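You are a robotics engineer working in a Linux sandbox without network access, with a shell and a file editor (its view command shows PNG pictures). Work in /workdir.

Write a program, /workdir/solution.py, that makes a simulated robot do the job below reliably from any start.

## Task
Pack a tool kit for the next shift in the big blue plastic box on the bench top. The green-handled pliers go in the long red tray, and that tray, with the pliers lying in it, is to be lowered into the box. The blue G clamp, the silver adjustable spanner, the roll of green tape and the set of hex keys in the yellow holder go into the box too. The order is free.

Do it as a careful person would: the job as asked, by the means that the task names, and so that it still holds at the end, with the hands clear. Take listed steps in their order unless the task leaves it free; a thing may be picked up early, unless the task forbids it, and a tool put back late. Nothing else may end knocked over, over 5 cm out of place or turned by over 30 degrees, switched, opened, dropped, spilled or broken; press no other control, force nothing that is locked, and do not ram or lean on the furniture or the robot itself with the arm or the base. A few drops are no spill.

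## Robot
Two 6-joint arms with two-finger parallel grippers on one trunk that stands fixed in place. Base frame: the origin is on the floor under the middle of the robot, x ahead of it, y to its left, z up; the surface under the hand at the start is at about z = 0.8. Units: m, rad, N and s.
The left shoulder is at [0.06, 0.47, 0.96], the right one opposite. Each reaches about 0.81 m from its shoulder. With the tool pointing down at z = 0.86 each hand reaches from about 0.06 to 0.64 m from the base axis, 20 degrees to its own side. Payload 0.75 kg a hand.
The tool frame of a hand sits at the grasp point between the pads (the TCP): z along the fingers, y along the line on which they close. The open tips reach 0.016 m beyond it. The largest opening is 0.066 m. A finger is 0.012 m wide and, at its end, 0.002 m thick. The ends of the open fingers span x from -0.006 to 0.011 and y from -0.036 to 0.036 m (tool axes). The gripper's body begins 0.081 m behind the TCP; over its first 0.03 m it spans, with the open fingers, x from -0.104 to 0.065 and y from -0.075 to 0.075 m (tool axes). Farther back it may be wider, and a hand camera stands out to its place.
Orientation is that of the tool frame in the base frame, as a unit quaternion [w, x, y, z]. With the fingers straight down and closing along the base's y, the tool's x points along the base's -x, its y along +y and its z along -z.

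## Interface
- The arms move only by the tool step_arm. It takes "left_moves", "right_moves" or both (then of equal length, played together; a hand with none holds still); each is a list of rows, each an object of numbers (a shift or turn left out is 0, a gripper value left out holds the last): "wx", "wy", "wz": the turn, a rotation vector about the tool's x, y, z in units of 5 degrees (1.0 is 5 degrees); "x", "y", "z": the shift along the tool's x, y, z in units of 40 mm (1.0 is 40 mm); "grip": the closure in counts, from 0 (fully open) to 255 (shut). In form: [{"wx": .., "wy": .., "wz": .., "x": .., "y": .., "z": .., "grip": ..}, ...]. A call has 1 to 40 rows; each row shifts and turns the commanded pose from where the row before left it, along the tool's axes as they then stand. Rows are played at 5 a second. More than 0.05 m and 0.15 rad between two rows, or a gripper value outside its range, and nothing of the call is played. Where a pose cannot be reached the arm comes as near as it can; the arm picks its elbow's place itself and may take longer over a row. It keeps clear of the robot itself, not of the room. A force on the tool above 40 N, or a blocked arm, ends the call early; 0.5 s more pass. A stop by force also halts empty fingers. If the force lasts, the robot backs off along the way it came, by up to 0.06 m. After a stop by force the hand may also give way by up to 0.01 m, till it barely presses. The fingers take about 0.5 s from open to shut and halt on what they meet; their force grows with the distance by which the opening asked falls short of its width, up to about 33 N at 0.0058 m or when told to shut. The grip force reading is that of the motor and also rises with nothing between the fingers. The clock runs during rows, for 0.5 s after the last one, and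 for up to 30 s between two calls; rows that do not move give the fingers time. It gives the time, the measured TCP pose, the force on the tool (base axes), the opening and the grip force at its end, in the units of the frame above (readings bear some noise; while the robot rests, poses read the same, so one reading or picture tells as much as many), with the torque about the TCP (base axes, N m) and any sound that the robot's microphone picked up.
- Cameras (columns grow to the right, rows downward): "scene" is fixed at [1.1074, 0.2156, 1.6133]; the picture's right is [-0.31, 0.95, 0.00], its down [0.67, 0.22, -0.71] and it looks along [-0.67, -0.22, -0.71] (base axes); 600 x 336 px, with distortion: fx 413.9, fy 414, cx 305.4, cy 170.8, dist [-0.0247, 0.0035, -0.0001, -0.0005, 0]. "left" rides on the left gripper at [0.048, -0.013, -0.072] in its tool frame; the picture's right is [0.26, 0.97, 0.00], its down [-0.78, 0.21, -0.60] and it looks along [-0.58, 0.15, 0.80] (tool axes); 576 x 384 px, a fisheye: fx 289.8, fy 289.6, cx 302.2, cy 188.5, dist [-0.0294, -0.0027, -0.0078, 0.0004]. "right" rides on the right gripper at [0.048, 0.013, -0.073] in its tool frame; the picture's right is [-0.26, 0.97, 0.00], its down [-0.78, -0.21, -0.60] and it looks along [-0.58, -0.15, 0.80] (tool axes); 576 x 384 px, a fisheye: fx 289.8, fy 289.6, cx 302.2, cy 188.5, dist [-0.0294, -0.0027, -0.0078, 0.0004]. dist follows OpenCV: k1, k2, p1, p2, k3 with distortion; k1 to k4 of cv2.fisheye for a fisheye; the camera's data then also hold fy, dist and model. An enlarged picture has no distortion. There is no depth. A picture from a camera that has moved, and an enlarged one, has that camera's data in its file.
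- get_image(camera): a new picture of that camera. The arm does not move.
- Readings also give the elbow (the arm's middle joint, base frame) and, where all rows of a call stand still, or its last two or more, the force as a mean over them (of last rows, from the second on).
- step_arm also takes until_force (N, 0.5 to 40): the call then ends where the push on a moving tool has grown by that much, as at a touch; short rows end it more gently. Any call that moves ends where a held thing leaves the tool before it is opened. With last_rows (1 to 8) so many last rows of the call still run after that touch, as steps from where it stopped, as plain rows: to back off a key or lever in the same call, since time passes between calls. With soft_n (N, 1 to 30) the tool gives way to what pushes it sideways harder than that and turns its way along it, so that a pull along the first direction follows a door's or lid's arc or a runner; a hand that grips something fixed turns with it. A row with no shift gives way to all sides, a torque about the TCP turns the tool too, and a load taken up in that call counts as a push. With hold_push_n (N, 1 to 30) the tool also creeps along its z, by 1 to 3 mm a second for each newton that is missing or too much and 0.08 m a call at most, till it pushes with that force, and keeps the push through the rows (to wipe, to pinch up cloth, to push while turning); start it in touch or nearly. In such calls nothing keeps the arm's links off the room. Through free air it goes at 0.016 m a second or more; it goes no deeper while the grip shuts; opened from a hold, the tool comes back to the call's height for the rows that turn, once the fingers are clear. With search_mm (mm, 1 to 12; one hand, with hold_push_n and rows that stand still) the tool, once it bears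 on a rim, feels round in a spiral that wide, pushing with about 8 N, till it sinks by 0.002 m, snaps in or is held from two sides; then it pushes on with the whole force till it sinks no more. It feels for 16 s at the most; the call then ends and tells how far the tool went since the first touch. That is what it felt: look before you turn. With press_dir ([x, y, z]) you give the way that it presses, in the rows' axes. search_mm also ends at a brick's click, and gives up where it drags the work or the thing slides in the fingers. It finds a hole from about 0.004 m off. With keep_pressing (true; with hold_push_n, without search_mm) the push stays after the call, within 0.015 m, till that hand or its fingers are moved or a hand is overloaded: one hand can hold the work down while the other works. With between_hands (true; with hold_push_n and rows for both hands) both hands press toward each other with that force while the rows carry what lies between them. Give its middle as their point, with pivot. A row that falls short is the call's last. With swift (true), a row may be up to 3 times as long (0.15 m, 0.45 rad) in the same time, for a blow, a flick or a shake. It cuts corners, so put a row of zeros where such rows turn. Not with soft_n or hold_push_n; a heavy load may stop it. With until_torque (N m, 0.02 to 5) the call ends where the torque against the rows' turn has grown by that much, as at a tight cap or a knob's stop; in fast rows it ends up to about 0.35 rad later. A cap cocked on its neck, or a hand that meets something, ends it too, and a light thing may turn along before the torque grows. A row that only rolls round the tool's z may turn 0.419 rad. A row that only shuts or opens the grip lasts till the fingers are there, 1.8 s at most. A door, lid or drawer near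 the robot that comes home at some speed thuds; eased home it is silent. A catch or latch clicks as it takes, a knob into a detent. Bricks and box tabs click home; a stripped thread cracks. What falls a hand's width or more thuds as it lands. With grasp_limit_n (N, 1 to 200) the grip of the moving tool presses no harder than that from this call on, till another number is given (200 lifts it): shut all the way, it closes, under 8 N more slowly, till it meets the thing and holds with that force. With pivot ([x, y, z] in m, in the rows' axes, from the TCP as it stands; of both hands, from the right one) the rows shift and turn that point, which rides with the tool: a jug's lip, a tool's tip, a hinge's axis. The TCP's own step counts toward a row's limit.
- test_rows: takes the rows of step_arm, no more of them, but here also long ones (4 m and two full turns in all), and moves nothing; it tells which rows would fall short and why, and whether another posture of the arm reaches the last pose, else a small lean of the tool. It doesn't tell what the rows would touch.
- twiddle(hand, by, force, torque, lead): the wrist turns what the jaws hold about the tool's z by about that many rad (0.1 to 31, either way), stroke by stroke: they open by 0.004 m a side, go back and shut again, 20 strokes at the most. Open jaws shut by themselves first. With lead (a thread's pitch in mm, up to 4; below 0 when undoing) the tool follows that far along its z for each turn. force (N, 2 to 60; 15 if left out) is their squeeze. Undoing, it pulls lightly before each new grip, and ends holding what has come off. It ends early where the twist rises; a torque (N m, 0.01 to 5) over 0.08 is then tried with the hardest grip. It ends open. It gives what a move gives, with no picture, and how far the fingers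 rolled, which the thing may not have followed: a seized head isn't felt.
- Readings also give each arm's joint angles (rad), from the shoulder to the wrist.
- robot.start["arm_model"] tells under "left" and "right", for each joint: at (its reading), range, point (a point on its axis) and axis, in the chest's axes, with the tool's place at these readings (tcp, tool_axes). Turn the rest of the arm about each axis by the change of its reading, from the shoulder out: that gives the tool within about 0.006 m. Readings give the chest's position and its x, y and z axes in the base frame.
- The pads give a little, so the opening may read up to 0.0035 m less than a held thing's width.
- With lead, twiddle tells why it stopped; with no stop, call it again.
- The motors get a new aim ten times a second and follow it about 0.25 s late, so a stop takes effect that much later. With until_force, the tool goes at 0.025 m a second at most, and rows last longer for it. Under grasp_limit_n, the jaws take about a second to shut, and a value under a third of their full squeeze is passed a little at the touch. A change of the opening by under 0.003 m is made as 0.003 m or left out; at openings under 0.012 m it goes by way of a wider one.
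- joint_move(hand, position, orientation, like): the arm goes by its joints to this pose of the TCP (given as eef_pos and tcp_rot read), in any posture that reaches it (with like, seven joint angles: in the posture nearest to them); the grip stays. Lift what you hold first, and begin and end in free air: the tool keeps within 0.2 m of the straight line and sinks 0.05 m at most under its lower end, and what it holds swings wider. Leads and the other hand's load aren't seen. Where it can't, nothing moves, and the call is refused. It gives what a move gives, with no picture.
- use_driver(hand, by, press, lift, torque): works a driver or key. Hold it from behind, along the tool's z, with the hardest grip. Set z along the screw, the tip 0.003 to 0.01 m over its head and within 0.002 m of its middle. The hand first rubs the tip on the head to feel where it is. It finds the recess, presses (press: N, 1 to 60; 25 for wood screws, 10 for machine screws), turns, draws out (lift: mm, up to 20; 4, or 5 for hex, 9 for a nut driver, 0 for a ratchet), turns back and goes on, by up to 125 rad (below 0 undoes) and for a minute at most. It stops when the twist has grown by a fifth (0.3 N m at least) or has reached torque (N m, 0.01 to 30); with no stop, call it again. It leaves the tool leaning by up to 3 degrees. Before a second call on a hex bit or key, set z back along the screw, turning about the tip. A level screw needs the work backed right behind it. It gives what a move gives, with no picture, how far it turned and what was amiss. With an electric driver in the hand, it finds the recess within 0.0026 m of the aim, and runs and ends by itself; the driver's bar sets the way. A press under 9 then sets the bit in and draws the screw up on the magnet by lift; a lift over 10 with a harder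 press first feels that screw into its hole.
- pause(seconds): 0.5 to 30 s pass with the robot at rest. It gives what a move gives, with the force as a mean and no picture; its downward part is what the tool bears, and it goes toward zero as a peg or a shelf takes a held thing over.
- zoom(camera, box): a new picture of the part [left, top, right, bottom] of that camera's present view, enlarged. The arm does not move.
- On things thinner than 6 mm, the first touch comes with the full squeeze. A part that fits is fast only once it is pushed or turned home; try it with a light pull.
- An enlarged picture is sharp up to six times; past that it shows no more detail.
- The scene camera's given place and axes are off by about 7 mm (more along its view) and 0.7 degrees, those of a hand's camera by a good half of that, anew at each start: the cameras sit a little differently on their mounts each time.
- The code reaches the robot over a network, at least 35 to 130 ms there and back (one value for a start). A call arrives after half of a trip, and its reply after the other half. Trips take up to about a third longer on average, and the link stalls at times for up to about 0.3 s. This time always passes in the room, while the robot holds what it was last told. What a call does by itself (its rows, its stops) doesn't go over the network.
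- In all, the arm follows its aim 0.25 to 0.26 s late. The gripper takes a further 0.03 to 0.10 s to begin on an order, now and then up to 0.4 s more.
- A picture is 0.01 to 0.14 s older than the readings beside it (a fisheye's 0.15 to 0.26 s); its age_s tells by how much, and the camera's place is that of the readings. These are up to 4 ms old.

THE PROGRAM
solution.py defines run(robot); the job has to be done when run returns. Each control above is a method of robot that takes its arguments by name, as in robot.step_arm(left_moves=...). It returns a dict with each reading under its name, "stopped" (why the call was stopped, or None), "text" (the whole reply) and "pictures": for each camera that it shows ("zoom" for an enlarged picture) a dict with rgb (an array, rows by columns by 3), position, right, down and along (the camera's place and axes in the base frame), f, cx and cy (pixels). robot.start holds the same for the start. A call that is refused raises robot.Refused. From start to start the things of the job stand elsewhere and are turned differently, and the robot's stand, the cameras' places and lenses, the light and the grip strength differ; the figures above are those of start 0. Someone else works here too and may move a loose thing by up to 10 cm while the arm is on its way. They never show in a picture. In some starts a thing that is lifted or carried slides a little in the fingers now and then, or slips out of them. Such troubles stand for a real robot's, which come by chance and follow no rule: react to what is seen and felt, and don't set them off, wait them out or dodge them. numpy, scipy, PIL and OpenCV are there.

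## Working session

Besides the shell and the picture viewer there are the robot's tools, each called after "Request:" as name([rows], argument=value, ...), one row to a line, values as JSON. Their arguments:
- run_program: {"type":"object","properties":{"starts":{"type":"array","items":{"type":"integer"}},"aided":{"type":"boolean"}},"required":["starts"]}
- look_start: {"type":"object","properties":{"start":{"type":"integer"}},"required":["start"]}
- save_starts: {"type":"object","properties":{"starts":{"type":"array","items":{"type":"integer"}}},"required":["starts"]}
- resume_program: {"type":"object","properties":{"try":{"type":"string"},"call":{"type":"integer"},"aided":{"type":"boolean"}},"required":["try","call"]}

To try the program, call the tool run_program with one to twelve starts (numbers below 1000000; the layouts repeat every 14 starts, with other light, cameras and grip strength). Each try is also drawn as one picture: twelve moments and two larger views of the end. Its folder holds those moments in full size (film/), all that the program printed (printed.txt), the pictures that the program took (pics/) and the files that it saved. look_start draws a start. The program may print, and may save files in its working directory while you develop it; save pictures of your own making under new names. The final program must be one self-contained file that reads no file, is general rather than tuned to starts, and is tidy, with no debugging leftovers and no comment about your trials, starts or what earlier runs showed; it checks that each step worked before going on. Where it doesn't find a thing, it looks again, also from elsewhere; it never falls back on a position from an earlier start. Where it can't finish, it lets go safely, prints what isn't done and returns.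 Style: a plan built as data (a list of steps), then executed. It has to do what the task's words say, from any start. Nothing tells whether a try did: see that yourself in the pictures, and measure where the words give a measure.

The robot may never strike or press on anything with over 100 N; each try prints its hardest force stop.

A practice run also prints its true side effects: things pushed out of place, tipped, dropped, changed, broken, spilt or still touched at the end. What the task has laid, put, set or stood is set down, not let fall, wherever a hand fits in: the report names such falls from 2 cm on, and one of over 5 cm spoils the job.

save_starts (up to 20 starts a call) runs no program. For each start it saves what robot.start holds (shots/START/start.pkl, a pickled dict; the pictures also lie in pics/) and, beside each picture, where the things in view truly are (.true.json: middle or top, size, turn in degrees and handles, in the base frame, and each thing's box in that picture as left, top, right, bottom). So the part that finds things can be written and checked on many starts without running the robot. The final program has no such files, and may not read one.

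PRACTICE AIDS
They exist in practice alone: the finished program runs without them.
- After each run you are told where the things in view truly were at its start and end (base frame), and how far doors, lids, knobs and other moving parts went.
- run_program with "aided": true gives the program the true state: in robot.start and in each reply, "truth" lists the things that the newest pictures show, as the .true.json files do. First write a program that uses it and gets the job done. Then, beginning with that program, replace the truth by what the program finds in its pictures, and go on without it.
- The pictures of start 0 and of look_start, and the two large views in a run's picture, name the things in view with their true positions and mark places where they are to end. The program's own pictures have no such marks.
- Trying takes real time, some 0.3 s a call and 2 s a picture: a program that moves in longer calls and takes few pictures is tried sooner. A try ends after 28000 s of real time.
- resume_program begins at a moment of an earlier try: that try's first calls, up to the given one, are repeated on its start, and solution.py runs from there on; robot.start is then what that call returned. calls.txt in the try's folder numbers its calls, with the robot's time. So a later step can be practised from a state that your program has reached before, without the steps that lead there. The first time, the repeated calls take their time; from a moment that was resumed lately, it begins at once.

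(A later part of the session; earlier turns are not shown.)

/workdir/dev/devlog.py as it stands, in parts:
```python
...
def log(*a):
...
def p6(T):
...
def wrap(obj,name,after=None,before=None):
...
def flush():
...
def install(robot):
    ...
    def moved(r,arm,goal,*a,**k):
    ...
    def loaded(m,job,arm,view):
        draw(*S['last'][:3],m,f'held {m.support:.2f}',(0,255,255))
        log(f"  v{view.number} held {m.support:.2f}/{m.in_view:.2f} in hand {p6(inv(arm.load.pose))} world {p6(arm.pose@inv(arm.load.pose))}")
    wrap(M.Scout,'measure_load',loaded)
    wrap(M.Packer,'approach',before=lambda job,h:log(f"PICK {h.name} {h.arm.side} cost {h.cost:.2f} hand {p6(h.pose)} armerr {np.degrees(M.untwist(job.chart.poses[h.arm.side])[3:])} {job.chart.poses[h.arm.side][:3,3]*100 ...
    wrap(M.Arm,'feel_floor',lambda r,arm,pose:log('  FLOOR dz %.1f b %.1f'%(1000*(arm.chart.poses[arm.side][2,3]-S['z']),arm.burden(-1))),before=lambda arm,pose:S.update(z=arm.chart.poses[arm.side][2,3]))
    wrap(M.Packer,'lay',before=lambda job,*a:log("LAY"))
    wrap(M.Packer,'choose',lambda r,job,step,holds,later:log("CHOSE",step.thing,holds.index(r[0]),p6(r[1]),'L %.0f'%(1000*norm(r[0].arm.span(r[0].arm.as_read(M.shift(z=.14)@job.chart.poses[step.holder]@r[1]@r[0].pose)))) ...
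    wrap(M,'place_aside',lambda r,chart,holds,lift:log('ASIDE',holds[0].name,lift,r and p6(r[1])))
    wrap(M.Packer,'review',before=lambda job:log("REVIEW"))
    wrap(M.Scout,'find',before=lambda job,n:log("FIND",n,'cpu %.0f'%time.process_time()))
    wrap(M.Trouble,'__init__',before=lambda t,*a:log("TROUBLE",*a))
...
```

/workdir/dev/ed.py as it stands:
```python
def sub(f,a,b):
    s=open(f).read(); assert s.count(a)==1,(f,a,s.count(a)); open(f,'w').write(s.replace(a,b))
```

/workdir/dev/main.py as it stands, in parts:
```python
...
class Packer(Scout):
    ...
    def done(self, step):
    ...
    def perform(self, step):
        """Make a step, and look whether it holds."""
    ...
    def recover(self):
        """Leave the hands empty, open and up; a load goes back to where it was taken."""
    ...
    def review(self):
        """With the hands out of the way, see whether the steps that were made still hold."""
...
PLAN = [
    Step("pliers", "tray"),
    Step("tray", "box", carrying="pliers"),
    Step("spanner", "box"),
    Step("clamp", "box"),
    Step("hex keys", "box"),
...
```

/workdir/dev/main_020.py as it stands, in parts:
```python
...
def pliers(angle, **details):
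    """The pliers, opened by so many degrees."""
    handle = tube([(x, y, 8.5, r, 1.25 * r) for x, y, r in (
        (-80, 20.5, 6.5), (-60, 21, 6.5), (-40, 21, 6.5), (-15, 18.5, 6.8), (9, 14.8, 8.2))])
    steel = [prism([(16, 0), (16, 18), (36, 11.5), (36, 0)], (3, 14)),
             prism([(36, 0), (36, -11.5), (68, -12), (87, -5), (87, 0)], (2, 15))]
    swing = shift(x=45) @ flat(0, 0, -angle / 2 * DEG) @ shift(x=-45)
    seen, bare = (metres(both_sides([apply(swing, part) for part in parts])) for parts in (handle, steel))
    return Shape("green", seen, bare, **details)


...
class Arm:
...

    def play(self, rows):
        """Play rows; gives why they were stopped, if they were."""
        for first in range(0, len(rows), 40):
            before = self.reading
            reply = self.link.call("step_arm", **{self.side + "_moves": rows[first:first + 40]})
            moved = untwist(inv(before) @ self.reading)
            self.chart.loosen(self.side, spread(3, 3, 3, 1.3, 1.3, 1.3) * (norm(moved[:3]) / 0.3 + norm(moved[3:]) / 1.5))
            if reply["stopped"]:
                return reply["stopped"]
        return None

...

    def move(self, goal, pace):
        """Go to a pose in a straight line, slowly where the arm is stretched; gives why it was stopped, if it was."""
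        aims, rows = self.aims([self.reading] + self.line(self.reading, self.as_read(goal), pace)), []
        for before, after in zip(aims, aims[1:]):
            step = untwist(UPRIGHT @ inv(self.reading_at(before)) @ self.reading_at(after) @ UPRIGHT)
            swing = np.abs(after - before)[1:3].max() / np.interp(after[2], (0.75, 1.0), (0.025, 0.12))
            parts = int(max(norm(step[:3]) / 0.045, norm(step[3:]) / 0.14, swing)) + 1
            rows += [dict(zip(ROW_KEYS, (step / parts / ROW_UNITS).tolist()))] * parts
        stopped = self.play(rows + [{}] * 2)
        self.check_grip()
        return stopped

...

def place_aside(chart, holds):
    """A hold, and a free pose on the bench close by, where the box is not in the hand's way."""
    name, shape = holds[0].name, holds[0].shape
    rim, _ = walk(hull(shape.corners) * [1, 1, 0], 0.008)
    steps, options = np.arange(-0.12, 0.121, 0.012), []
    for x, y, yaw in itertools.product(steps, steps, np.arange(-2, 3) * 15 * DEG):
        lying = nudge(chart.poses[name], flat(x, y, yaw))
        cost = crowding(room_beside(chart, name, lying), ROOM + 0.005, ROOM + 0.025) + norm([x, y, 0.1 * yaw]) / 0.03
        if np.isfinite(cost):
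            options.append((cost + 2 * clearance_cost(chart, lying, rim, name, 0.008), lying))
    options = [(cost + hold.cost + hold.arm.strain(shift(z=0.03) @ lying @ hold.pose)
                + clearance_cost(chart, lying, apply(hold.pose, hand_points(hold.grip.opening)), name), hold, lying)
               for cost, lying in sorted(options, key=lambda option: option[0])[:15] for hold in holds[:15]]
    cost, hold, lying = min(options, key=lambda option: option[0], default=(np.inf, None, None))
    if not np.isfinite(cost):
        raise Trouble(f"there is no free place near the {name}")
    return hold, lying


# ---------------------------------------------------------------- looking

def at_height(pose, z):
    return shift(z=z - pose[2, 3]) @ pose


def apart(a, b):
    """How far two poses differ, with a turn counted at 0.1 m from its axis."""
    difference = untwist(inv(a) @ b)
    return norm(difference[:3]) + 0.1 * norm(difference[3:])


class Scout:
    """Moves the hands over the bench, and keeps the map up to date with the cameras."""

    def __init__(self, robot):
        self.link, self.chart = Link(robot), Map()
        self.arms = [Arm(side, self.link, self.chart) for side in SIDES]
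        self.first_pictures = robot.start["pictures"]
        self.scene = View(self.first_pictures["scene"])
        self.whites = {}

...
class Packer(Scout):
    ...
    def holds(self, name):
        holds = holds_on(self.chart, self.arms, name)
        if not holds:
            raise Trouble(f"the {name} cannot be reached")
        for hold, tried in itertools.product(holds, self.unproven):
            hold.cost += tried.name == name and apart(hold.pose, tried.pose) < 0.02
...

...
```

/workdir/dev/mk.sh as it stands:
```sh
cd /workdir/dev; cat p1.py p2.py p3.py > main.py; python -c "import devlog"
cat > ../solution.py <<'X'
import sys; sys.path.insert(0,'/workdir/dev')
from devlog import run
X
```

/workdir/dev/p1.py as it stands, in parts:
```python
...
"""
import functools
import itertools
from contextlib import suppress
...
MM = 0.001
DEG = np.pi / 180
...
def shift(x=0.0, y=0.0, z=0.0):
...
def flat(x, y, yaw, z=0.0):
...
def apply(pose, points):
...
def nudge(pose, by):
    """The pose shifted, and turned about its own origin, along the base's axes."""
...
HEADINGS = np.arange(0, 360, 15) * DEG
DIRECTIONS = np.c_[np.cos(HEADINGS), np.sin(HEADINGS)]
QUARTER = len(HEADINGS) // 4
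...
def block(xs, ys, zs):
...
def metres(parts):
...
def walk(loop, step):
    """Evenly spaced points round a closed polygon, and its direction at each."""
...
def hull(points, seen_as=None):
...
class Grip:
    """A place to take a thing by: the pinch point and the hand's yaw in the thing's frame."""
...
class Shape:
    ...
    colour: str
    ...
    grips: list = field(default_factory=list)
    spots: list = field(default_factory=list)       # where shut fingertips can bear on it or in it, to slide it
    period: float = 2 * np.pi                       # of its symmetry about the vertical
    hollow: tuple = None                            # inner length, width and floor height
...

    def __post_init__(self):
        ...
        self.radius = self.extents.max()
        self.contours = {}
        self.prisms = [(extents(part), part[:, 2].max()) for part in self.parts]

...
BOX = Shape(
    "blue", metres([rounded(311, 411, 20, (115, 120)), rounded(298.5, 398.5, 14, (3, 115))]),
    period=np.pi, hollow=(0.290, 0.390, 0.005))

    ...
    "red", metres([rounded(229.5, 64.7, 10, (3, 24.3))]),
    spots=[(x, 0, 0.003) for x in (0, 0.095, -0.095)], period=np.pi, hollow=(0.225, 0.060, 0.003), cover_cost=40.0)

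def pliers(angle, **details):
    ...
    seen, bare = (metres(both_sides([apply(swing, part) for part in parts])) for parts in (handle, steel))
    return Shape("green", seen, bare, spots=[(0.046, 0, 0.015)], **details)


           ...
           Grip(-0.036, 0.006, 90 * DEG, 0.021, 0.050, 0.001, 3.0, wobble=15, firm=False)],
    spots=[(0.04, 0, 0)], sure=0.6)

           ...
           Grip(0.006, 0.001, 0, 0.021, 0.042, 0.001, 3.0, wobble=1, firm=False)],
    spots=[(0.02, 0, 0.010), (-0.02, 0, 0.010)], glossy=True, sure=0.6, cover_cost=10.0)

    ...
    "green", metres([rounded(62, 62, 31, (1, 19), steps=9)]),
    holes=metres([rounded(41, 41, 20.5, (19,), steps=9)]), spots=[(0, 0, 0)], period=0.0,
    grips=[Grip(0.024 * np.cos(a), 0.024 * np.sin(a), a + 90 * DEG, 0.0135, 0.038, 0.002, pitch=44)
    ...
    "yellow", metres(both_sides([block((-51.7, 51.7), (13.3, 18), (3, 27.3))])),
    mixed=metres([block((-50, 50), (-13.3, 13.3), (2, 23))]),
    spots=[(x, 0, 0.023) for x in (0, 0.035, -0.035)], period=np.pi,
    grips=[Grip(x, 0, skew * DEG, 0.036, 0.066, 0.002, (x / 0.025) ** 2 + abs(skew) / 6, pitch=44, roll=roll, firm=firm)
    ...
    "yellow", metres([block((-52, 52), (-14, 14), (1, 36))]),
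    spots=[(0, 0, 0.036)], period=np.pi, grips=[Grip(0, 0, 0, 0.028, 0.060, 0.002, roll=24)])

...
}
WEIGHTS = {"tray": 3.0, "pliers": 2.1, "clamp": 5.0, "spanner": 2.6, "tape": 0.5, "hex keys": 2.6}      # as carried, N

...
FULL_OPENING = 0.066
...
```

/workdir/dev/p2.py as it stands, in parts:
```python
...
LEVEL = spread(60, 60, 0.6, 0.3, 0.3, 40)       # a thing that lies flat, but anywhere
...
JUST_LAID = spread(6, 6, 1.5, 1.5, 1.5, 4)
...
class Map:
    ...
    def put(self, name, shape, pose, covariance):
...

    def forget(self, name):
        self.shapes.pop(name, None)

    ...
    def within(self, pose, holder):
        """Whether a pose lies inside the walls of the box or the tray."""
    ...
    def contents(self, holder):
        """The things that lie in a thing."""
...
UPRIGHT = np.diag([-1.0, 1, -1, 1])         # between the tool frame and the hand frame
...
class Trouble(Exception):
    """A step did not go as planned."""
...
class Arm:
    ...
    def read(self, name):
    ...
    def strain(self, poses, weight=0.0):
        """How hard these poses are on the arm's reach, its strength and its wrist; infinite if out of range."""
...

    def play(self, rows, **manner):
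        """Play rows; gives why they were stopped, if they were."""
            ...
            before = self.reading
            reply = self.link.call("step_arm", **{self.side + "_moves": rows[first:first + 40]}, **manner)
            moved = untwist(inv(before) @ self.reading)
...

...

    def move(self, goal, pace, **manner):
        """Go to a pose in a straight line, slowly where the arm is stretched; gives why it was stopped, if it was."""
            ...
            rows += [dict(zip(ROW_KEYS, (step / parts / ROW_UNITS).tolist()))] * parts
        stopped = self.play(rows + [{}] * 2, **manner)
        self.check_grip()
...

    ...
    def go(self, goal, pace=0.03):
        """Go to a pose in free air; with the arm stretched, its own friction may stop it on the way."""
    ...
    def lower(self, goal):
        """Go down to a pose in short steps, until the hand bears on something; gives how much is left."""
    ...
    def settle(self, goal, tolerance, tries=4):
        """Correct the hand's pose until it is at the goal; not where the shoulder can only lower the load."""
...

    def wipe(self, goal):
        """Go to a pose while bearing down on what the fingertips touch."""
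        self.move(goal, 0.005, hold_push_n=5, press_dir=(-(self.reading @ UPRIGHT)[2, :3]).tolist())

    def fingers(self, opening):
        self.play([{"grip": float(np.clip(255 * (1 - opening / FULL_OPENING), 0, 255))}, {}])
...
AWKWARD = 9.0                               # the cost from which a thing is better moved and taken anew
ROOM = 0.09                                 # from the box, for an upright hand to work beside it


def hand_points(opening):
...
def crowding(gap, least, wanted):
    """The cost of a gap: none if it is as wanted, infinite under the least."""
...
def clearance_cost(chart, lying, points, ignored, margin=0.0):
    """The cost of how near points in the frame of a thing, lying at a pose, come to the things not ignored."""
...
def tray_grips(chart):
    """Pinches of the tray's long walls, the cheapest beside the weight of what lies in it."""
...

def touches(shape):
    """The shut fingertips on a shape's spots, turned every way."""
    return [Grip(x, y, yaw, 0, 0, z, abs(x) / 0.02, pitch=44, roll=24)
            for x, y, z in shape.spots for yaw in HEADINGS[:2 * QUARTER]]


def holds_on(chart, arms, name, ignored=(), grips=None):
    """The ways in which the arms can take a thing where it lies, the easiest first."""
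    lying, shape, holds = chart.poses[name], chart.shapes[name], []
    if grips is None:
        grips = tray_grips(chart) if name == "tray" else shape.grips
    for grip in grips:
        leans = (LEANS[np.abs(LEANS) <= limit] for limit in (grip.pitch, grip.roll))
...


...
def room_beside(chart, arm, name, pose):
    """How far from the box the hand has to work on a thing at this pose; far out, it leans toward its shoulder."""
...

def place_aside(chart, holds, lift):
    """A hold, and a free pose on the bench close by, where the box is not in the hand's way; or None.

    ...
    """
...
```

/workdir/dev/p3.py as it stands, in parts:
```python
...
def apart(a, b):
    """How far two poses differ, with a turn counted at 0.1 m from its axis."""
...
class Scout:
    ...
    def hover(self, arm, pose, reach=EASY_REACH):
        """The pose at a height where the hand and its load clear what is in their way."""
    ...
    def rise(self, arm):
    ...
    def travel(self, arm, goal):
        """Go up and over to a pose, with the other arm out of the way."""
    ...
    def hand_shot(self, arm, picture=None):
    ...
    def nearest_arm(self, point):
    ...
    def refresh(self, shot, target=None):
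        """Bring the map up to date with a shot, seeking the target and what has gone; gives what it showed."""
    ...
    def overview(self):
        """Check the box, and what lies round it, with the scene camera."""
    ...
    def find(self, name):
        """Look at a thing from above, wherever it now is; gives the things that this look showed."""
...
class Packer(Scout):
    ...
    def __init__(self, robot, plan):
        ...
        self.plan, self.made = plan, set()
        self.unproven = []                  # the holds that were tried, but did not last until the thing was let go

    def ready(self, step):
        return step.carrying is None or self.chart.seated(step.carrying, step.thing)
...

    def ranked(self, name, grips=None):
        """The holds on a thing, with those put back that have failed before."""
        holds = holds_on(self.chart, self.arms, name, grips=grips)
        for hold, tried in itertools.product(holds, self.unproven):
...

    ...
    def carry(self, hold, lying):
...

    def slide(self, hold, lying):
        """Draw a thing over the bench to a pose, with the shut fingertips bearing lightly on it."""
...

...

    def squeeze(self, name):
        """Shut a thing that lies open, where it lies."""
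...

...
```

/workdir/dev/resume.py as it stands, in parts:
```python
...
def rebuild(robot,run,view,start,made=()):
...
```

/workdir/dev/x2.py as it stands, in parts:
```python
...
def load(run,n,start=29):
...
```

```bash
cd /workdir/dev; cp p1.py p1.slide; cp p2.py p2.slide; cp p3.py p3.slide; cat > e1.py <<'E'
from ed import sub
sub('p1.py','''    spots: list = field(default_factory=list)       # where shut fingertips can bear on it or in it, to slide it
''','')
sub('p1.py','''    period=np.pi, hollow=(0.290, 0.390, 0.005))''','''    period=np.pi, hollow=(0.290, 0.390, 0.005),
    grips=[Grip(x, y, 90 * DEG if x else 0, 0.010, 0.066, 0.098)
           for x, y in ((0.15, 0), (0, 0.2), (-0.15, 0), (0, -0.2))])''')
sub('p1.py','''    spots=[(x, 0, 0.003) for x in (0, 0.095, -0.095)], period=np.pi,''','''    period=np.pi,''')
sub('p1.py','''bare, spots=[(0.046, 0, 0.015)], **details)''','''bare, **details)''')
sub('p1.py','''    spots=[(0.04, 0, 0)], sure=0.6)''','''    sure=0.6)''')
sub('p1.py','''    spots=[(0.02, 0, 0.010), (-0.02, 0, 0.010)], glossy''','''    glossy''')
sub('p1.py''',''' spots=[(0, 0, 0)], period=0.0''',''' period=0.0''')
sub('p1.py','''    mixed=metres([block((-50, 50), (-13.3, 13.3), (2, 23))]),
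    spots=[(x, 0, 0.023) for x in (0, 0.035, -0.035)], period=np.pi,''','''    mixed=metres([block((-50, 50), (-13.3, 13.3), (2, 23))]), period=np.pi,''')
sub('p1.py','''    spots=[(0, 0, 0.036)], period=np.pi,''','''    period=np.pi,''')
sub('p1.py','''WEIGHTS = {"tray": 3.0, "pliers": 2.1, "clamp": 5.0, "spanner": 2.6, "tape": 0.5, "hex keys": 2.6}      # as carried, N''',
'''WEIGHTS = {"box": 0, "tray": 3, "pliers": 2.1, "clamp": 5, "spanner": 2.6, "tape": 0.5, "hex keys": 2.6}   # borne, N''')
sub('p1.py','''        self.contours = {}
''','''        self.footprint, _ = walk(hull(self.corners) * [1, 1, 0], 8 * MM)
        self.contours = {}
''')
sub('p1.py','import functools\n','import copy\nimport functools\n')

sub('p2.py','''    def forget(self, name):''','''    def move(self, name, shape, pose, covariance):
        """Put a thing elsewhere, and with it what lies in it."""
        for other in self.contents(name):
            self.put(other, self.shapes[other], pose @ inv(self.poses[name]) @ self.poses[other], JUST_LAID)
        self.put(name, shape, pose, covariance)

    def forget(self, name):''')
sub('p2.py','''    def play(self, rows, **manner):''','''    def play(self, rows):''')
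sub('p2.py','''rows[first:first + 40]}, **manner)''','''rows[first:first + 40]})''')
sub('p2.py','''    def move(self, goal, pace, **manner):''','''    def move(self, goal, pace):''')
sub('p2.py','''self.play(rows + [{}] * 2, **manner)''','''self.play(rows + [{}] * 2)''')
sub('p2.py','''    def wipe(self, goal):
        """Go to a pose while bearing down on what the fingertips touch."""
        self.move(goal, 0.005, hold_push_n=5, press_dir=(-(self.reading @ UPRIGHT)[2, :3]).tolist())

''','')
sub('p2.py','''def touches(shape):
    """The shut fingertips on a shape's spots, turned every way."""
    return [Grip(x, y, yaw, 0, 0, z, abs(x) / 0.02, pitch=44, roll=24)
            for x, y, z in shape.spots for yaw in HEADINGS[:2 * QUARTER]]


def holds_on(chart, arms, name, ignored=(), grips=None):''','''def holds_on(chart, arms, name, ignored=()):''')
sub('p2.py','''    if grips is None:
        grips = tray_grips(chart) if name == "tray" else shape.grips
    for grip in grips:''','''    for grip in tray_grips(chart) if name == "tray" else shape.grips:''')
s=open('p2.py').read(); i=s.index('def place_aside')
s=s[:i]+'''def place_aside(chart, holds):
    """A hold, and a free pose on the bench close by, where the box is not in the hand's way; or None."""
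    arm, name, shape = holds[0].arm, holds[0].name, holds[0].shape
    steps, goals = np.arange(-13, 14) * 0.012, []
    for x, y, yaw in itertools.product(steps, steps, np.arange(-2, 3) * 15 * DEG):
        lying = nudge(chart.poses[name], flat(x, y, yaw))
        cost = crowding(room_beside(chart, arm, name, lying), ROOM + 0.005, ROOM + 0.025)
        cost += norm([x, y, 0.1 * yaw]) / 0.03 + max(norm(lying[:2, 3] - arm.shoulder[:2]) - 0.6, 0) / 0.02
        if np.isfinite(cost):
            way = [nudge(chart.poses[name], flat(x * share, y * share, yaw * share, 0.04)) for share in (0.3, 0.6, 1)]
            cost += 2 * clearance_cost(chart, lying, shape.footprint, {name}, 0.008)
            cost += max(clearance_cost(chart, pose, shape.footprint, {name}) for pose in way) / 4
            goals.append((cost, lying, way))
    options = []
    for (cost, lying, way), hold in itertools.product(sorted(goals, key=lambda goal: goal[0])[:15], holds[:40]):
        points = apply(hold.pose, hand_points(hold.grip.opening))
        cost += hold.cost + hold.arm.strain(shift(z=0.03) @ lying @ hold.pose, WEIGHTS[name])
        options.append((cost + max(clearance_cost(chart, pose, points, {name}) for pose in (*way, lying)), hold, lying))
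    cost, hold, lying = min(options, key=lambda option: option[0], default=(np.inf, None, None))
    return (hold, lying) if np.isfinite(cost) else None


def box_aside(chart, arms, name, shifted):
    """A hold on the box's rim, and a pose for the box in which it lets a hand get at a thing; or None.

    The box is drawn across the wall that is held, and with its earlier shifts it stays within the LEEWAY.
    """
    stands, ignored, options = chart.poses["box"], {"box", *chart.contents("box")}, []
    holds, trial = holds_on(chart, arms, "box", ignored), copy.copy(chart)
    for way in DIRECTIONS[::QUARTER]:
        goal = stands @ shift(*(LEEWAY * way))
        trial.poses = {**chart.poses, "box": goal}
        freed = holds_on(trial, arms, name, ignored - {"box"})
        if freed and norm(shifted + (goal - stands)[:3, 3]) < LEEWAY + 0.003:
            cost = freed[0].cost + clearance_cost(chart, goal, BOX.footprint, ignored)
            options += [(cost + hold.cost + hold.arm.strain(goal @ hold.pose), hold, goal)
                        for hold in holds if abs(way @ (hold.grip.x, hold.grip.y)) > 0.1]
    cost, hold, goal = min(options, key=lambda option: option[0], default=(np.inf, None, None))
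    return (hold, goal) if np.isfinite(cost) else None
'''
open('p2.py','w').write(s)
sub('p2.py','''ROOM = 0.09                                 # from the box, for an upright hand to work beside it
''','''ROOM = 0.09                                 # from the box, for an upright hand to work beside it
LEEWAY = 0.04                               # by which the box may be shifted
''')

sub('p3.py','''    def ranked(self, name, grips=None):''','''    def ranked(self, name):''')
sub('p3.py','''holds_on(self.chart, self.arms, name, grips=grips)''','''holds_on(self.chart, self.arms, name)''')
sub('p3.py','''until the thing was let go
''','''until the thing was let go
        self.shifted = np.zeros(3)          # by how much the box has been drawn aside
''')
s=open('p3.py').read(); i=s.index('    def slide('); j=s.index('    def squeeze(')
s=s[:i]+'''    def draw_box(self, hold, goal):
        """Draw the box by its rim over the bench to a pose."""
        arm, chart, stands = hold.arm, self.chart, self.chart.poses["box"]
        self.travel(arm, self.hover(arm, stands @ hold.pose))
        self.refresh(self.hand_shot(arm))
        if "box" not in self.overview() or apart(chart.poses["box"], stands) > 0.012:
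            raise Trouble("the box did not show where expected")
        if arm.lower(stands @ hold.pose) > 0.01:
            raise Trouble("the fingers came down on the box")
        arm.fingers(0)
        taken = inv(stands) @ arm.pose
        try:
            arm.go(goal @ taken, pace=0.004)
            arm.settle(goal @ taken, 3 * MM)
        finally:
            chart.move("box", BOX, shift(*(arm.pose - stands @ taken)[:2, 3]) @ stands, LEVEL)
            arm.fingers(FULL_OPENING)
        self.rise(arm)
        self.find("box")
        self.shifted += (chart.poses["box"] - stands)[:3, 3]

    def make_room(self, name):
        """If a thing lies too near the box for the hand to work there, part the two; tells if anything was moved."""
        chart, pose = self.chart, self.chart.poses[name]
        if chart.within(pose, "box") or room_beside(chart, self.nearest_arm(pose[:3, 3]), name, pose) > ROOM:
            return False
        drawn = not self.ranked(name) and box_aside(chart, self.arms, name, self.shifted)
        if drawn:
            self.draw_box(*drawn)
            self.find(name)
        carried = place_aside(chart, self.holds(name))
        if carried:
            self.carry(*carried)
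        return bool(drawn or carried)

'''+s[j:]
open('p3.py','w').write(s)
sub('devlog.py','''lambda r,chart,holds,lift:log('ASIDE',holds[0].name,lift,r and p6(r[1])))''','''lambda r,chart,holds:log('ASIDE',holds[0].name,r and p6(r[1])))
    wrap(M,'box_aside',lambda r,chart,*a:log('ASIDE box',p6(chart.poses['box']),r and (r[0].arm.side,p6(r[0].pose),p6(r[1]))))''')
E
python e1.py; grep -n "place_aside\|touches\|spots" *.py | grep -v "^p[123]\|^main\|^e1"; sh mk.sh; cat > y5.py <<'E'
from x2 import *
import time,glob,devlog
for run,name,start in (('038_start106','spanner',8),('038_start99','hex keys',1)):
    n=int(sorted(glob.glob(f'../runs/{run}/shots/*.pkl'))[-1][-7:-4])
    job,d=load(run,n,start); c=job.chart; t=time.process_time()
    print(room_beside(c,job.nearest_arm(c.poses[name][:3,3]),name,c.poses[name]))
    h,g=box_aside(c,job.arms,name,np.zeros(3)); print(h.arm.side,h.cost,devlog.p6(c.poses['box']@h.pose),devlog.p6(c.poses['box']),devlog.p6(g),time.process_time()-t)
    c.move('box',BOX,g,LEVEL); r=place_aside(c,job.holds(name)); print(r and (r[0].cost,devlog.p6(c.poses[name]),devlog.p6(r[1])),time.process_time()-t)
E
python y5.py
```

```text
devlog.py:98:    wrap(M,'place_aside',lambda r,chart,holds:log('ASIDE',holds[0].name,r and p6(r[1])))
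mc.py:25:                    r=place_aside(c,hs)
w4.py:9:        h,P=place_aside(c,hs); print('    ASIDE',desc(h),((P-c.poses['clamp'])[:2,3]*1000).round(),np.degrees(wrap(yaw_of(P)-yaw_of(c.poses['clamp']))).round())
y5.py:6:    hs=job.ranked(name,touches(c.shapes[name])); print(name,len(hs),'%.1fs'%(time.process_time()-t))
y5.py:11:        r=place_aside(c,hs,0); print('%.1fs'%(time.process_time()-t))
0.03531463127346374
right 0.04000000000000001 (426.2 -158.7 915.3 | 0.2 -8.2 yaw -9.2) (449.3 -10.2 800.8 | -0.2 -0.2 yaw 80.8) (455.7 29.3 800.9 | -0.2 -0.2 yaw 80.8) 0.19589617699999995
(np.float64(4.427766970686303), '(496.8 -209.1 799.8 | 0.1 -0.1 yaw -179.1)', '(484.8 -245.1 799.8 | 0.1 -0.1 yaw -179.1)') 2.702510241
0.004131085741672397
left 0.0 (292.8 68.7 914.6 | -0.0 0.1 yaw -90.3) (442.8 71.2 800.5 | 0.1 0.0 yaw -0.3) (402.8 71.4 800.6 | 0.1 0.0 yaw -0.3) 3.0170379900000004
(np.float64(12.769485768118011), '(667.0 225.5 800.1 | 0.0 0.0 yaw 176.6)', '(655.0 357.5 800.1 | 0.0 0.0 yaw -168.4)') 6.806752856999999
```

```bash
cd /workdir/dev; cat > ../solution.py <<'X'
import sys; sys.path.insert(0,'/workdir/dev')
from resume import *
def run(robot):
    job=rebuild(robot,'038_start106',999,106,['pliers','tray','clamp','hex keys','tape'])
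    try: job.perform(PLAN[2])
    except Trouble as t: print(t); job.recover()
    job.review(); print([job.done(s) for s in PLAN])
    devlog.flush()
X
cat lg.sh; tail -3 ../runs/038_start106/calls.txt | cut -c1-150; tail -3 ../runs/038_start99/calls.txt | cut -c1-150
```

```text
# lg.sh RUN from to [pattern to drop]
awk -v a=$2 -v b=$3 '{t=substr($0,2,6)+0} t>=a&&t<=b' /workdir/runs/$1/log.txt | grep -v "hardest press.*N.\]$\|stops so far\|${4:-track\|seek}" | sed 's/stopped in //; s/the force on the tool //; s/(the readings.*measured one//; s/ (right hand)//; s/ (left hand)//' | cut -c1-175
380 551.9 s get_image
381 555.3 s step_arm
382 555.3 s zoom
564 827.9 s get_image
565 832.2 s step_arm
566 832.2 s zoom
```

Request:
resume_program(try="038_start106", call=382, aided=true)

```text
start 106: the program ran to its end; ended at 725 s after 128 calls; force stops 0; side effects: none; picture: runs/042_start106/film.png
truly, at the start (base frame, m): pliers middle [0.401, 0.509, 0.808], turned 180.0 degrees; pin tray middle [0.435, 0.329, 0.812], turned -91.0 degrees; parts tote middle [0.45, -0.01, 0.86], turned -99.0 degrees; g clamp middle [0.547, -0.285, 0.813], turned 157.0 degrees; adjustable spanner middle [0.541, -0.437, 0.808], turned 177.0 degrees; insulating tape middle [0.754, -0.375, 0.809], turned -130.0 degrees; hex key set middle [0.65, 0.38, 0.814], turned -34.0 degrees
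truly, at the end (base frame, m): pliers middle [0.501, 0.128, 0.816], turned 172.0 degrees; pin tray middle [0.487, 0.123, 0.816], turned -8.0 degrees; parts tote middle [0.458, 0.027, 0.86], turned -99.0 degrees; g clamp middle [0.338, 0.022, 0.817], turned -98.0 degrees; adjustable spanner middle [0.498, -0.039, 0.812], turned 171.0 degrees; insulating tape middle [0.592, 0.01, 0.813], turned -97.0 degrees; hex key set middle [0.466, 0.038, 0.818], turned -24.0 degrees
[True, np.True_, True, True, True, True]
```

```bash
cd /workdir/dev; sh lg.sh 042_start106 550 630 'seek\|track [^b]' | head -50; cat > ../solution.py <<'X'
import sys; sys.path.insert(0,'/workdir/dev')
from resume import *
def run(robot):
    job=rebuild(robot,'038_start99',999,99,['pliers','tray','clamp','spanner','tape'])
    try: job.perform(PLAN[4])
    except Trouble as t: print(t); job.recover()
    job.review(); print([job.done(s) for s in PLAN])
    devlog.flush()
X
```

```text
[ 556.5] FIND spanner cpu 1
[ 559.3]    #2 r11 F [-16 -10  -7] w 65.9 -> (445.3 -239.9 993.0 | 0.0 0.0 yaw 30.9) miss [-0.3 -1.1 -4.9] 0.9 L509 b0.7/-11.9
[ 560.4]   v3 right track box 1.00/0.38 ok (449.3 -10.2 800.8 | -0.2 -0.2 yaw 80.8) err [-0.7 -1.2  0.8] yaw -0.2
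[ 560.4] ASIDE box (449.3 -10.2 800.8 | -0.2 -0.2 yaw 80.8) ('right', '(-150.0 -1.3 115.0 | 0.0 -8.0 yaw -90.0)', '(455.7 29.3 800.9 | -0.2 -0.2 yaw 80.8)')
[ 563.5]    #5 r8 F [-13 -14  -5] w 65.9 -> (426.2 -158.7 978.0 | 0.2 -8.2 yaw -9.2) miss [ 0.8 -0.9 -0.8] 0.5 L514 b0.5/-11.9
[ 564.5]   v4 right track box 1.00/0.24 ok (449.3 -10.2 800.8 | -0.2 -0.2 yaw 80.8) err [-0.7 -1.2  0.8] yaw -0.2
[ 564.5]   v5 scene track box 1.00/0.78 ok (449.3 -10.2 800.8 | -0.2 -0.1 yaw 80.8) err [-0.7 -1.2  0.8] yaw -0.2
[ 566.9]    #9 r4 F [3 3 6] w 65.9 -> (428.4 -158.9 962.5 | -0.3 -7.7 yaw -8.9) miss [0.7 0.7 1.6] 0.2 L507 b0.3/-12.1
[ 568.2]    #10 r4 F [3 2 6] w 65.9 -> (427.2 -158.8 946.8 | -0.1 -7.9 yaw -9.0) miss [0.2 0.1 0.4] 0.2 L499 b0.6/-11.8
[ 569.6]    #11 r4 F [3 0 6] w 65.9 -> (426.4 -158.7 931.1 | 0.0 -8.0 yaw -9.1) miss [-0.7 -0.5 -1.5] 0.6 L491 b0.3/-12.2
[ 571.0]    #12 r4 F [4 3 6] w 65.9 -> (426.2 -158.7 915.3 | 0.2 -8.2 yaw -9.2) miss [0.1 0.9 0.8] 0.1 L486 b0.8/-11.7
[ 572.4]    #13 r2 F [2 4 6] w 4.0 grip 255 gf 21.1
[ 575.6]    #14 r13 F [-14 -19   0] w 4.0 -> (432.1 -116.7 915.2 | 0.6 -8.3 yaw -9.2) miss [ 4.3 -8.4 -0. ] 1.3 L517 b-3.0/-15.2
[ 576.7]    #15 r3 F [ -5 -11   5] w 4.0 -> (432.1 -116.7 915.2 | 0.6 -8.3 yaw -9.2) miss [ 3.1 -2.4 -0.1] 0.5 L517 b-2.0/-14.3
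[ 577.9]    #16 r3 F [10  5  4] w 4.0 -> (432.1 -116.7 915.2 | 0.6 -8.3 yaw -9.2) miss [ 3.1 -1.9 -0.1] 0.3 L517 b3.1/-9.1
[ 579.1]    #17 r3 F [16 11 -7] w 4.0 -> (432.1 -116.7 915.2 | 0.6 -8.3 yaw -9.2) miss [ 2.2 -1.3 -0. ] 0.3 L517 b15.3/3.1
[ 580.4]    #18 r2 F [ 9 10 -2] w 65.9 grip 0 gf 0.0
[ 582.2]    #19 r6 F [ -2  -3 -10] w 65.9 -> (429.1 -112.1 978.0 | 2.0 -7.9 yaw -9.4) miss [-1.9 -0.8 -1.2] 0.3 L536 b11.6/-0.7
[ 582.2] FIND box cpu 3
[ 582.2]   v6 scene track box 1.00/0.78 ok (457.0 27.0 800.8 | -0.1 -0.2 yaw 81.0) err [-1.   0.   0.8] yaw -0.0
[ 582.2] FIND spanner cpu 3
[ 585.0]    #21 r9 F [17 12  2] w 65.9 -> (447.3 -238.0 993.0 | 0.0 0.0 yaw 30.9) miss [0.  0.6 1.3] 0.3 L507 b12.2/-0.4
[ 586.1]   v7 right track box 1.00/0.37 ok (457.2 27.7 800.8 | -0.1 -0.2 yaw 81.0) err [-0.8  0.7  0.8] yaw -0.0
[ 586.1] ASIDE spanner (498.3 -255.8 799.8 | 0.1 -0.1 yaw -178.9)
[ 586.1] PICK spanner right cost 5.67 hand (8.1 2.7 20.7 | 7.5 -24.1 yaw -178.3) armerr [ 0.8  0.9 -1.2] [-2.7 -0.5  0.6]
[ 591.1]    #24 r2 F [14  9  1] w 41.8 grip 93 gf 0.0
[ 593.3]    #25 r8 F [17 10  3] w 41.8 -> (490.0 -210.8 978.0 | 7.5 -24.0 yaw 2.9) miss [-0.2 -1.3 -0.6] 0.1 L464 b12.6/-0.2
[ 593.3]   v8 scene track box 1.00/0.90 ok (457.5 27.8 800.8 | -0.1 -0.2 yaw 80.9) err [-0.5  0.8  0.8] yaw -0.1
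[ 596.5]    #29 r4 F [3 2 6] w 41.8 -> (490.5 -212.1 964.0 | 7.3 -23.9 yaw 2.5) miss [ 0.4 -0.5  1.1] 0.4 L458 b0.2/-12.7
[ 597.9]    #30 r4 F [0 2 6] w 41.8 -> (490.6 -211.7 951.1 | 7.3 -23.9 yaw 2.6) miss [-0.1  1.1 -0.6] 0.3 L455 b0.1/-12.7
[ 599.3]    #31 r4 F [3 4 8] w 41.8 -> (490.6 -211.3 938.3 | 7.3 -23.9 yaw 2.7) miss [-0.7  1.   0.8] 0.4 L450 b0.7/-12.1
[ 600.8]    #32 r4 F [2 2 6] w 41.8 -> (490.7 -211.0 925.4 | 7.3 -23.9 yaw 2.8) miss [-0.4 -0.5 -1.1] 0.3 L443 b0.4/-12.4
[ 602.2]    #33 r4 F [4 2 5] w 41.8 -> (490.8 -210.7 912.6 | 7.4 -23.9 yaw 2.8) miss [ 0.7 -0.7  0.4] 0.5 L440 b0.1/-12.7
[ 603.5]    #34 r4 F [0 0 6] w 41.8 -> (490.8 -210.5 899.7 | 7.4 -23.9 yaw 2.9) miss [-0.3 -0.9 -1.4] 0.3 L437 b0.0/-12.8
[ 604.9]    #35 r4 F [4 2 6] w 41.8 -> (490.8 -210.4 886.9 | 7.4 -24.0 yaw 3.0) miss [1.  0.8 1.5] 0.2 L435 b0.3/-12.5
[ 606.3]    #36 r4 F [4 3 6] w 41.8 -> (490.8 -210.3 874.0 | 7.4 -24.0 yaw 3.1) miss [-0.4 -0.5 -0.8] 0.2 L430 b0.4/-12.4
[ 607.7]    #37 r4 F [2 2 5] w 41.8 -> (490.9 -210.3 861.1 | 7.5 -24.0 yaw 3.1) miss [-0.7  0.7 -0.6] 0.7 L427 b0.7/-12.1
[ 610.4]    #40 r3 F [2 4 6] w 41.8 -> (490.0 -209.2 851.1 | 7.5 -24.0 yaw 3.9) miss [0.2 1.  1.2] 0.3 L426 b0.4/-12.4
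[ 611.6]    #41 r3 F [3 2 6] w 41.8 -> (490.1 -208.7 843.0 | 7.4 -24.1 yaw 4.1) miss [ 0.3  0.4 -0.3] 0.4 L425 b0.0/-12.8
[ 612.7]    #42 r3 F [4 3 6] w 41.8 -> (490.0 -209.1 833.5 | 7.4 -24.0 yaw 4.0) miss [ 0.2 -0.3  0.5] 0.2 L423 b0.0/-12.8
[ 613.9]    #43 r3 F [1 1 6] w 41.8 -> (490.0 -209.2 824.1 | 7.5 -24.0 yaw 3.9) miss [ 0.5 -1.4 -0.4] 0.8 L423 b0.2/-12.6
[ 615.1]    #44 r2 F [3 1 5] w 32.0 grip 133 gf 0.0
[ 616.2]    #45 r3 F [3 2 7] w 32.0 -> (490.3 -209.1 820.6 | 7.5 -24.0 yaw 3.9) miss [-0.4  1.5  0.7] 0.4 L421 b0.0/-12.8
[ 617.4]    #46 r3 F [ 1  3 13] w 32.0 -> (490.3 -209.1 817.6 | 7.5 -24.0 yaw 3.9) miss [-0.2  1.5  3.5] 0.5 L421 b-5.9/-18.7
[ 617.4]   FLOOR dz -1.6 b -5.9
[ 618.6]    #47 r3 F [-9 -6 -1] w 32.0 -> (490.3 -209.1 820.5 | 7.5 -24.0 yaw 3.9) miss [-0.5 -0.4 -0.9] 0.5 L422 b4.0/-8.8
[ 619.8]    #48 r2 F [-7 -4  0] w 20.9 grip 255 gf 21.0
[ 621.9]    #49 r8 F [  1   1 -12] w 20.9 -> (490.2 -209.2 859.9 | 7.0 -24.0 yaw 3.7) miss [-1.5 -1.4 -4.1] 0.6 L427 b16.1/3.3 D74
[ 623.0]   v11 held 0.81/0.49 in hand (-1.7 0.5 -24.2 | 6.5 -24.2 yaw -178.8) world (496.7 -206.9 833.7 | 0.0 -0.5 yaw -174.8)
[ 625.1]    #52 r7 F [17  7 -7] w 20.9 -> (490.3 -258.6 860.5 | 7.5 -24.0 yaw 2.9) miss [1.9 0.9 2. ] 0.4 L404 b16.4/3.3 D70
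```

View /workdir/runs/042_start106/film.png

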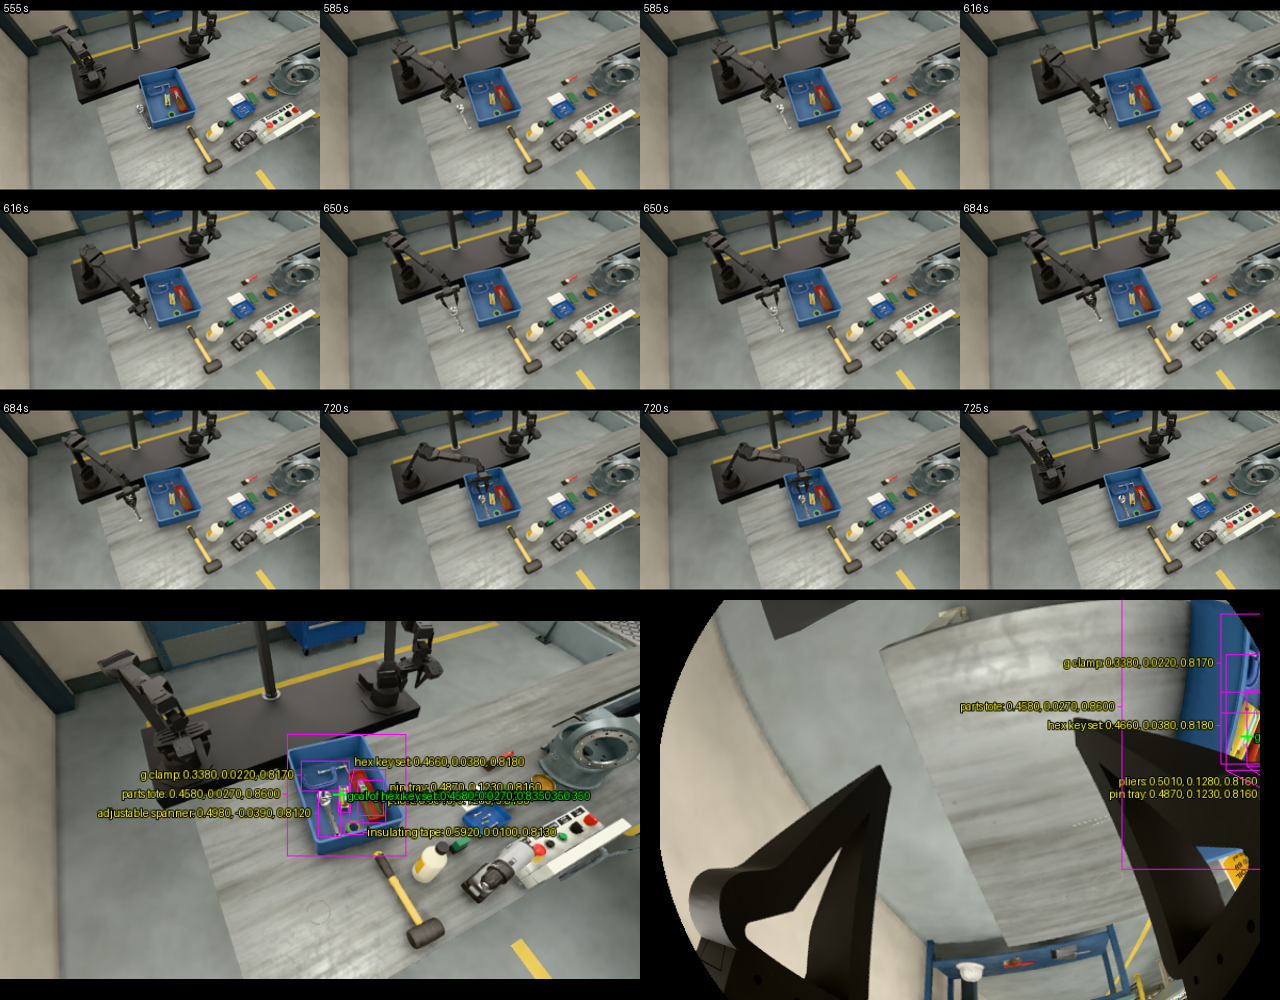

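Request:
resume_program(try="038_start99", call=566, aided=true)

```text
start 99: the program ran to its end; ended at 996 s after 115 calls; force stops 0; side effects: pliers tipped; picture: runs/043_start99/film.png
truly, at the start (base frame, m): pliers middle [0.316, 0.437, 0.808], turned 178.0 degrees; pin tray middle [0.404, 0.348, 0.812], turned -8.0 degrees; parts tote middle [0.442, 0.067, 0.86], turned -1.0 degrees; g clamp middle [0.447, -0.216, 0.813], turned -6.0 degrees; adjustable spanner middle [0.461, -0.373, 0.808], turned 157.0 degrees; insulating tape middle [0.702, -0.161, 0.809], turned 83.0 degrees; hex key set middle [0.675, 0.278, 0.814], turned 3.0 degrees
truly, at the end (base frame, m): pliers middle [0.389, 0.181, 0.816], turned 13.0 degrees; pin tray middle [0.402, 0.177, 0.816], turned -167.0 degrees; parts tote middle [0.401, 0.071, 0.86], turned 0.0 degrees; g clamp middle [0.317, -0.011, 0.822], turned -103.0 degrees; adjustable spanner middle [0.335, 0.005, 0.812], turned -77.0 degrees; insulating tape middle [0.467, 0.035, 0.813], turned 83.0 degrees; hex key set middle [0.423, 0.084, 0.818], turned 14.0 degrees; route card middle [0.625, 0.55, 0.801], turned -90.0 degrees
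truly, parts that move: emergency stop slides from 0 (shut) to 8 (open) mm: -0 at the start, -0 to -0 on the way, -0 at the end; line start button slides from 0 (shut) to 6 (open) mm: -0 at the start, -0 to -0 on the way, -0 at the end
[True, np.True_, True, True, True, True]
```

```bash
cd /workdir/dev; sh mk.sh; cat pl.sh; sed -i 's/place_aside(\([^()]*\), *0\.04)/place_aside(\1)/' plan2.py; grep -n "aside\|make_room\|hampered\|carry\|slide" plan2.py; sh pl.sh 2>&1 | cut -c1-170 | tail -45
```

```text
(python plan2.py 0 1 2 3 4 5 6 > /tmp/a.txt 2>&1 & python plan2.py 7 8 9 10 11 12 13 > /tmp/b.txt 2>&1; wait); cat /tmp/a.txt /tmp/b.txt | sed 's/plie:[^|]*| //; s/ASIDE tray[^|]*| //; s/ g([^)]*)//g; s/ c[0-9.]* / /g'; python -c "
import cv2,numpy as np
cv2.imwrite('t.png',np.vstack([cv2.imread('t0.png'),cv2.imread('t7.png')]))"
9:            job.carry=moved; job.slide=lambda h,P:moved(h,P,'SLIDE')
10:            if step.holder=='tray': job.make_room('tray')
11:            if job.hampered(step) and not job.make_room(step.thing): out.append('HAMPERED')
18:        if step.carrying: c.poses['pliers']=new@inv(c.poses['tray'])@c.poses['pliers']
0 tray: l p-28 r-8 L416/534 D75/89 b19 C2.6 | span: r p-20 r0 L333/557 D58/90 b45 C0.0 | clam: r p-20 r8 L335/520 D67/95 b20 C0.5 | hex : l p-28 r8 L441/574 D78/90 b10 C0
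1 tray: l p28 r-8 L477/494 D77/81 b11 C1.9 | span: r p-32 r0 L328/567 D58/95 b12 C0.9 | ASIDE clamp r p-24 r0 [  0. -60.] -30 | clam: r p-28 r8 L413/524 D81/97 b10 C7.8 |
2 tray: l p32 r0 L527/553 D84/93 b17 C3.3 | span: r p-24 r0 L283/564 D50/90 b31 C0.5 | clam: r p0 r-8 L456/555 D86/97 b10 C5.9 | hex : l p-32 r8 L543/556 D94/93 b33 C2.7 
3 tray: l p28 r0 L471/560 D75/93 b17 C2.0 | span: r p38 r0 L560/549 D87/91 b10 C0.3 | clam: r p-16 r-8 L411/516 D78/93 b22 C0.5 | hex : l p-32 r8 L519/563 D92/95 b26 C0.9
4 tray: l p28 r-8 L477/549 D76/91 b15 C2.0 | span: r p38 r0 L477/587 D73/98 b9 C8.1 | ASIDE clamp r p-24 r0 [  0. -72.] -15 | clam: r p-32 r8 L332/559 D66/105 b8 C16.0 | 
5 tray: l p0 r0 L350/553 D58/87 b17 C1.9 | span: r p-24 r0 L253/571 D45/93 b30 C0.5 TIP7 | ASIDE clamp r p16 r0 [  0. -60.] 0 | clam: r p-20 r8 L291/524 D59/95 b8 C4.3 | 
6 tray: l p-24 r0 L347/540 D62/89 b17 C2.5 | span: r p-20 r0 L330/553 D58/88 b12 C0.7 | clam: r p-20 r8 L348/531 D69/97 b8 C7.7 | hex : l p-32 r8 L539/561 D94/94 b26 C2.5
7 tray: l p16 r-8 L372/550 D60/88 b17 C1.9 | span: r p-38 r0 L403/578 D72/96 b11 C0.7 | clam: r p-12 r-8 L306/541 D58/97 b10 C4.0 | hex : l p-32 r0 L461/545 D81/91 b37 C0
8 tray: l p32 r-8 L318/552 D56/92 b17 C2.4 | span: r p-12 r0 L439/569 D75/91 b12 C0.2 | clam: r p-8 r-8 L489/519 D90/91 b10 C0.5 | hex : l p-32 r0 L501/553 D88/90 b33 C0.
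9 tray: l p-20 r0 L299/431 D54/68 b31 C1.9 | span: r p-16 r0 L223/553 D39/88 b25 C0.1 | clam: r p-8 r-8 L330/518 D61/91 b20 C0.1 | hex : l p-16 r0 L420/530 D72/84 b20 C0.
10 tray: l p16 r0 L428/543 D69/88 b17 C2.0 | span: r p-32 r0 L269/560 D48/92 b11 C2.4 | ASIDE clamp r p8 r0 [  0. -60.] 0 | clam: r p-20 r8 L364/566 D72/103 b8 C17.3 | he
11 tray: l p-28 r-8 L299/564 D55/95 b19 C4.3 | span: r p-20 r0 L300/553 D53/90 b33 C0.0 | ASIDE clamp r p12 r0 [  0. -60.] 0 | clam: r p-16 r8 L298/529 D59/96 b20 C0.0 | 
12 tray: l p32 r0 L529/560 D85/94 b17 C3.4 | span: r p38 r0 L489/558 D75/93 b40 C0.1 | clam: r p-20 r8 L335/509 D67/91 b19 C0.3 | hex : l p8 r-12 L560/550 D95/86 b21 C3.9
13 tray: l p-16 r0 L315/537 D56/87 b19 C2.1 | span: r p-16 r0 L286/578 D50/94 b13 C0.4 TIP14 | clam: r p-16 r-8 L394/524 D76/94 b20 C1.6 | hex : l p-32 r8 L553/547 D97/92
```

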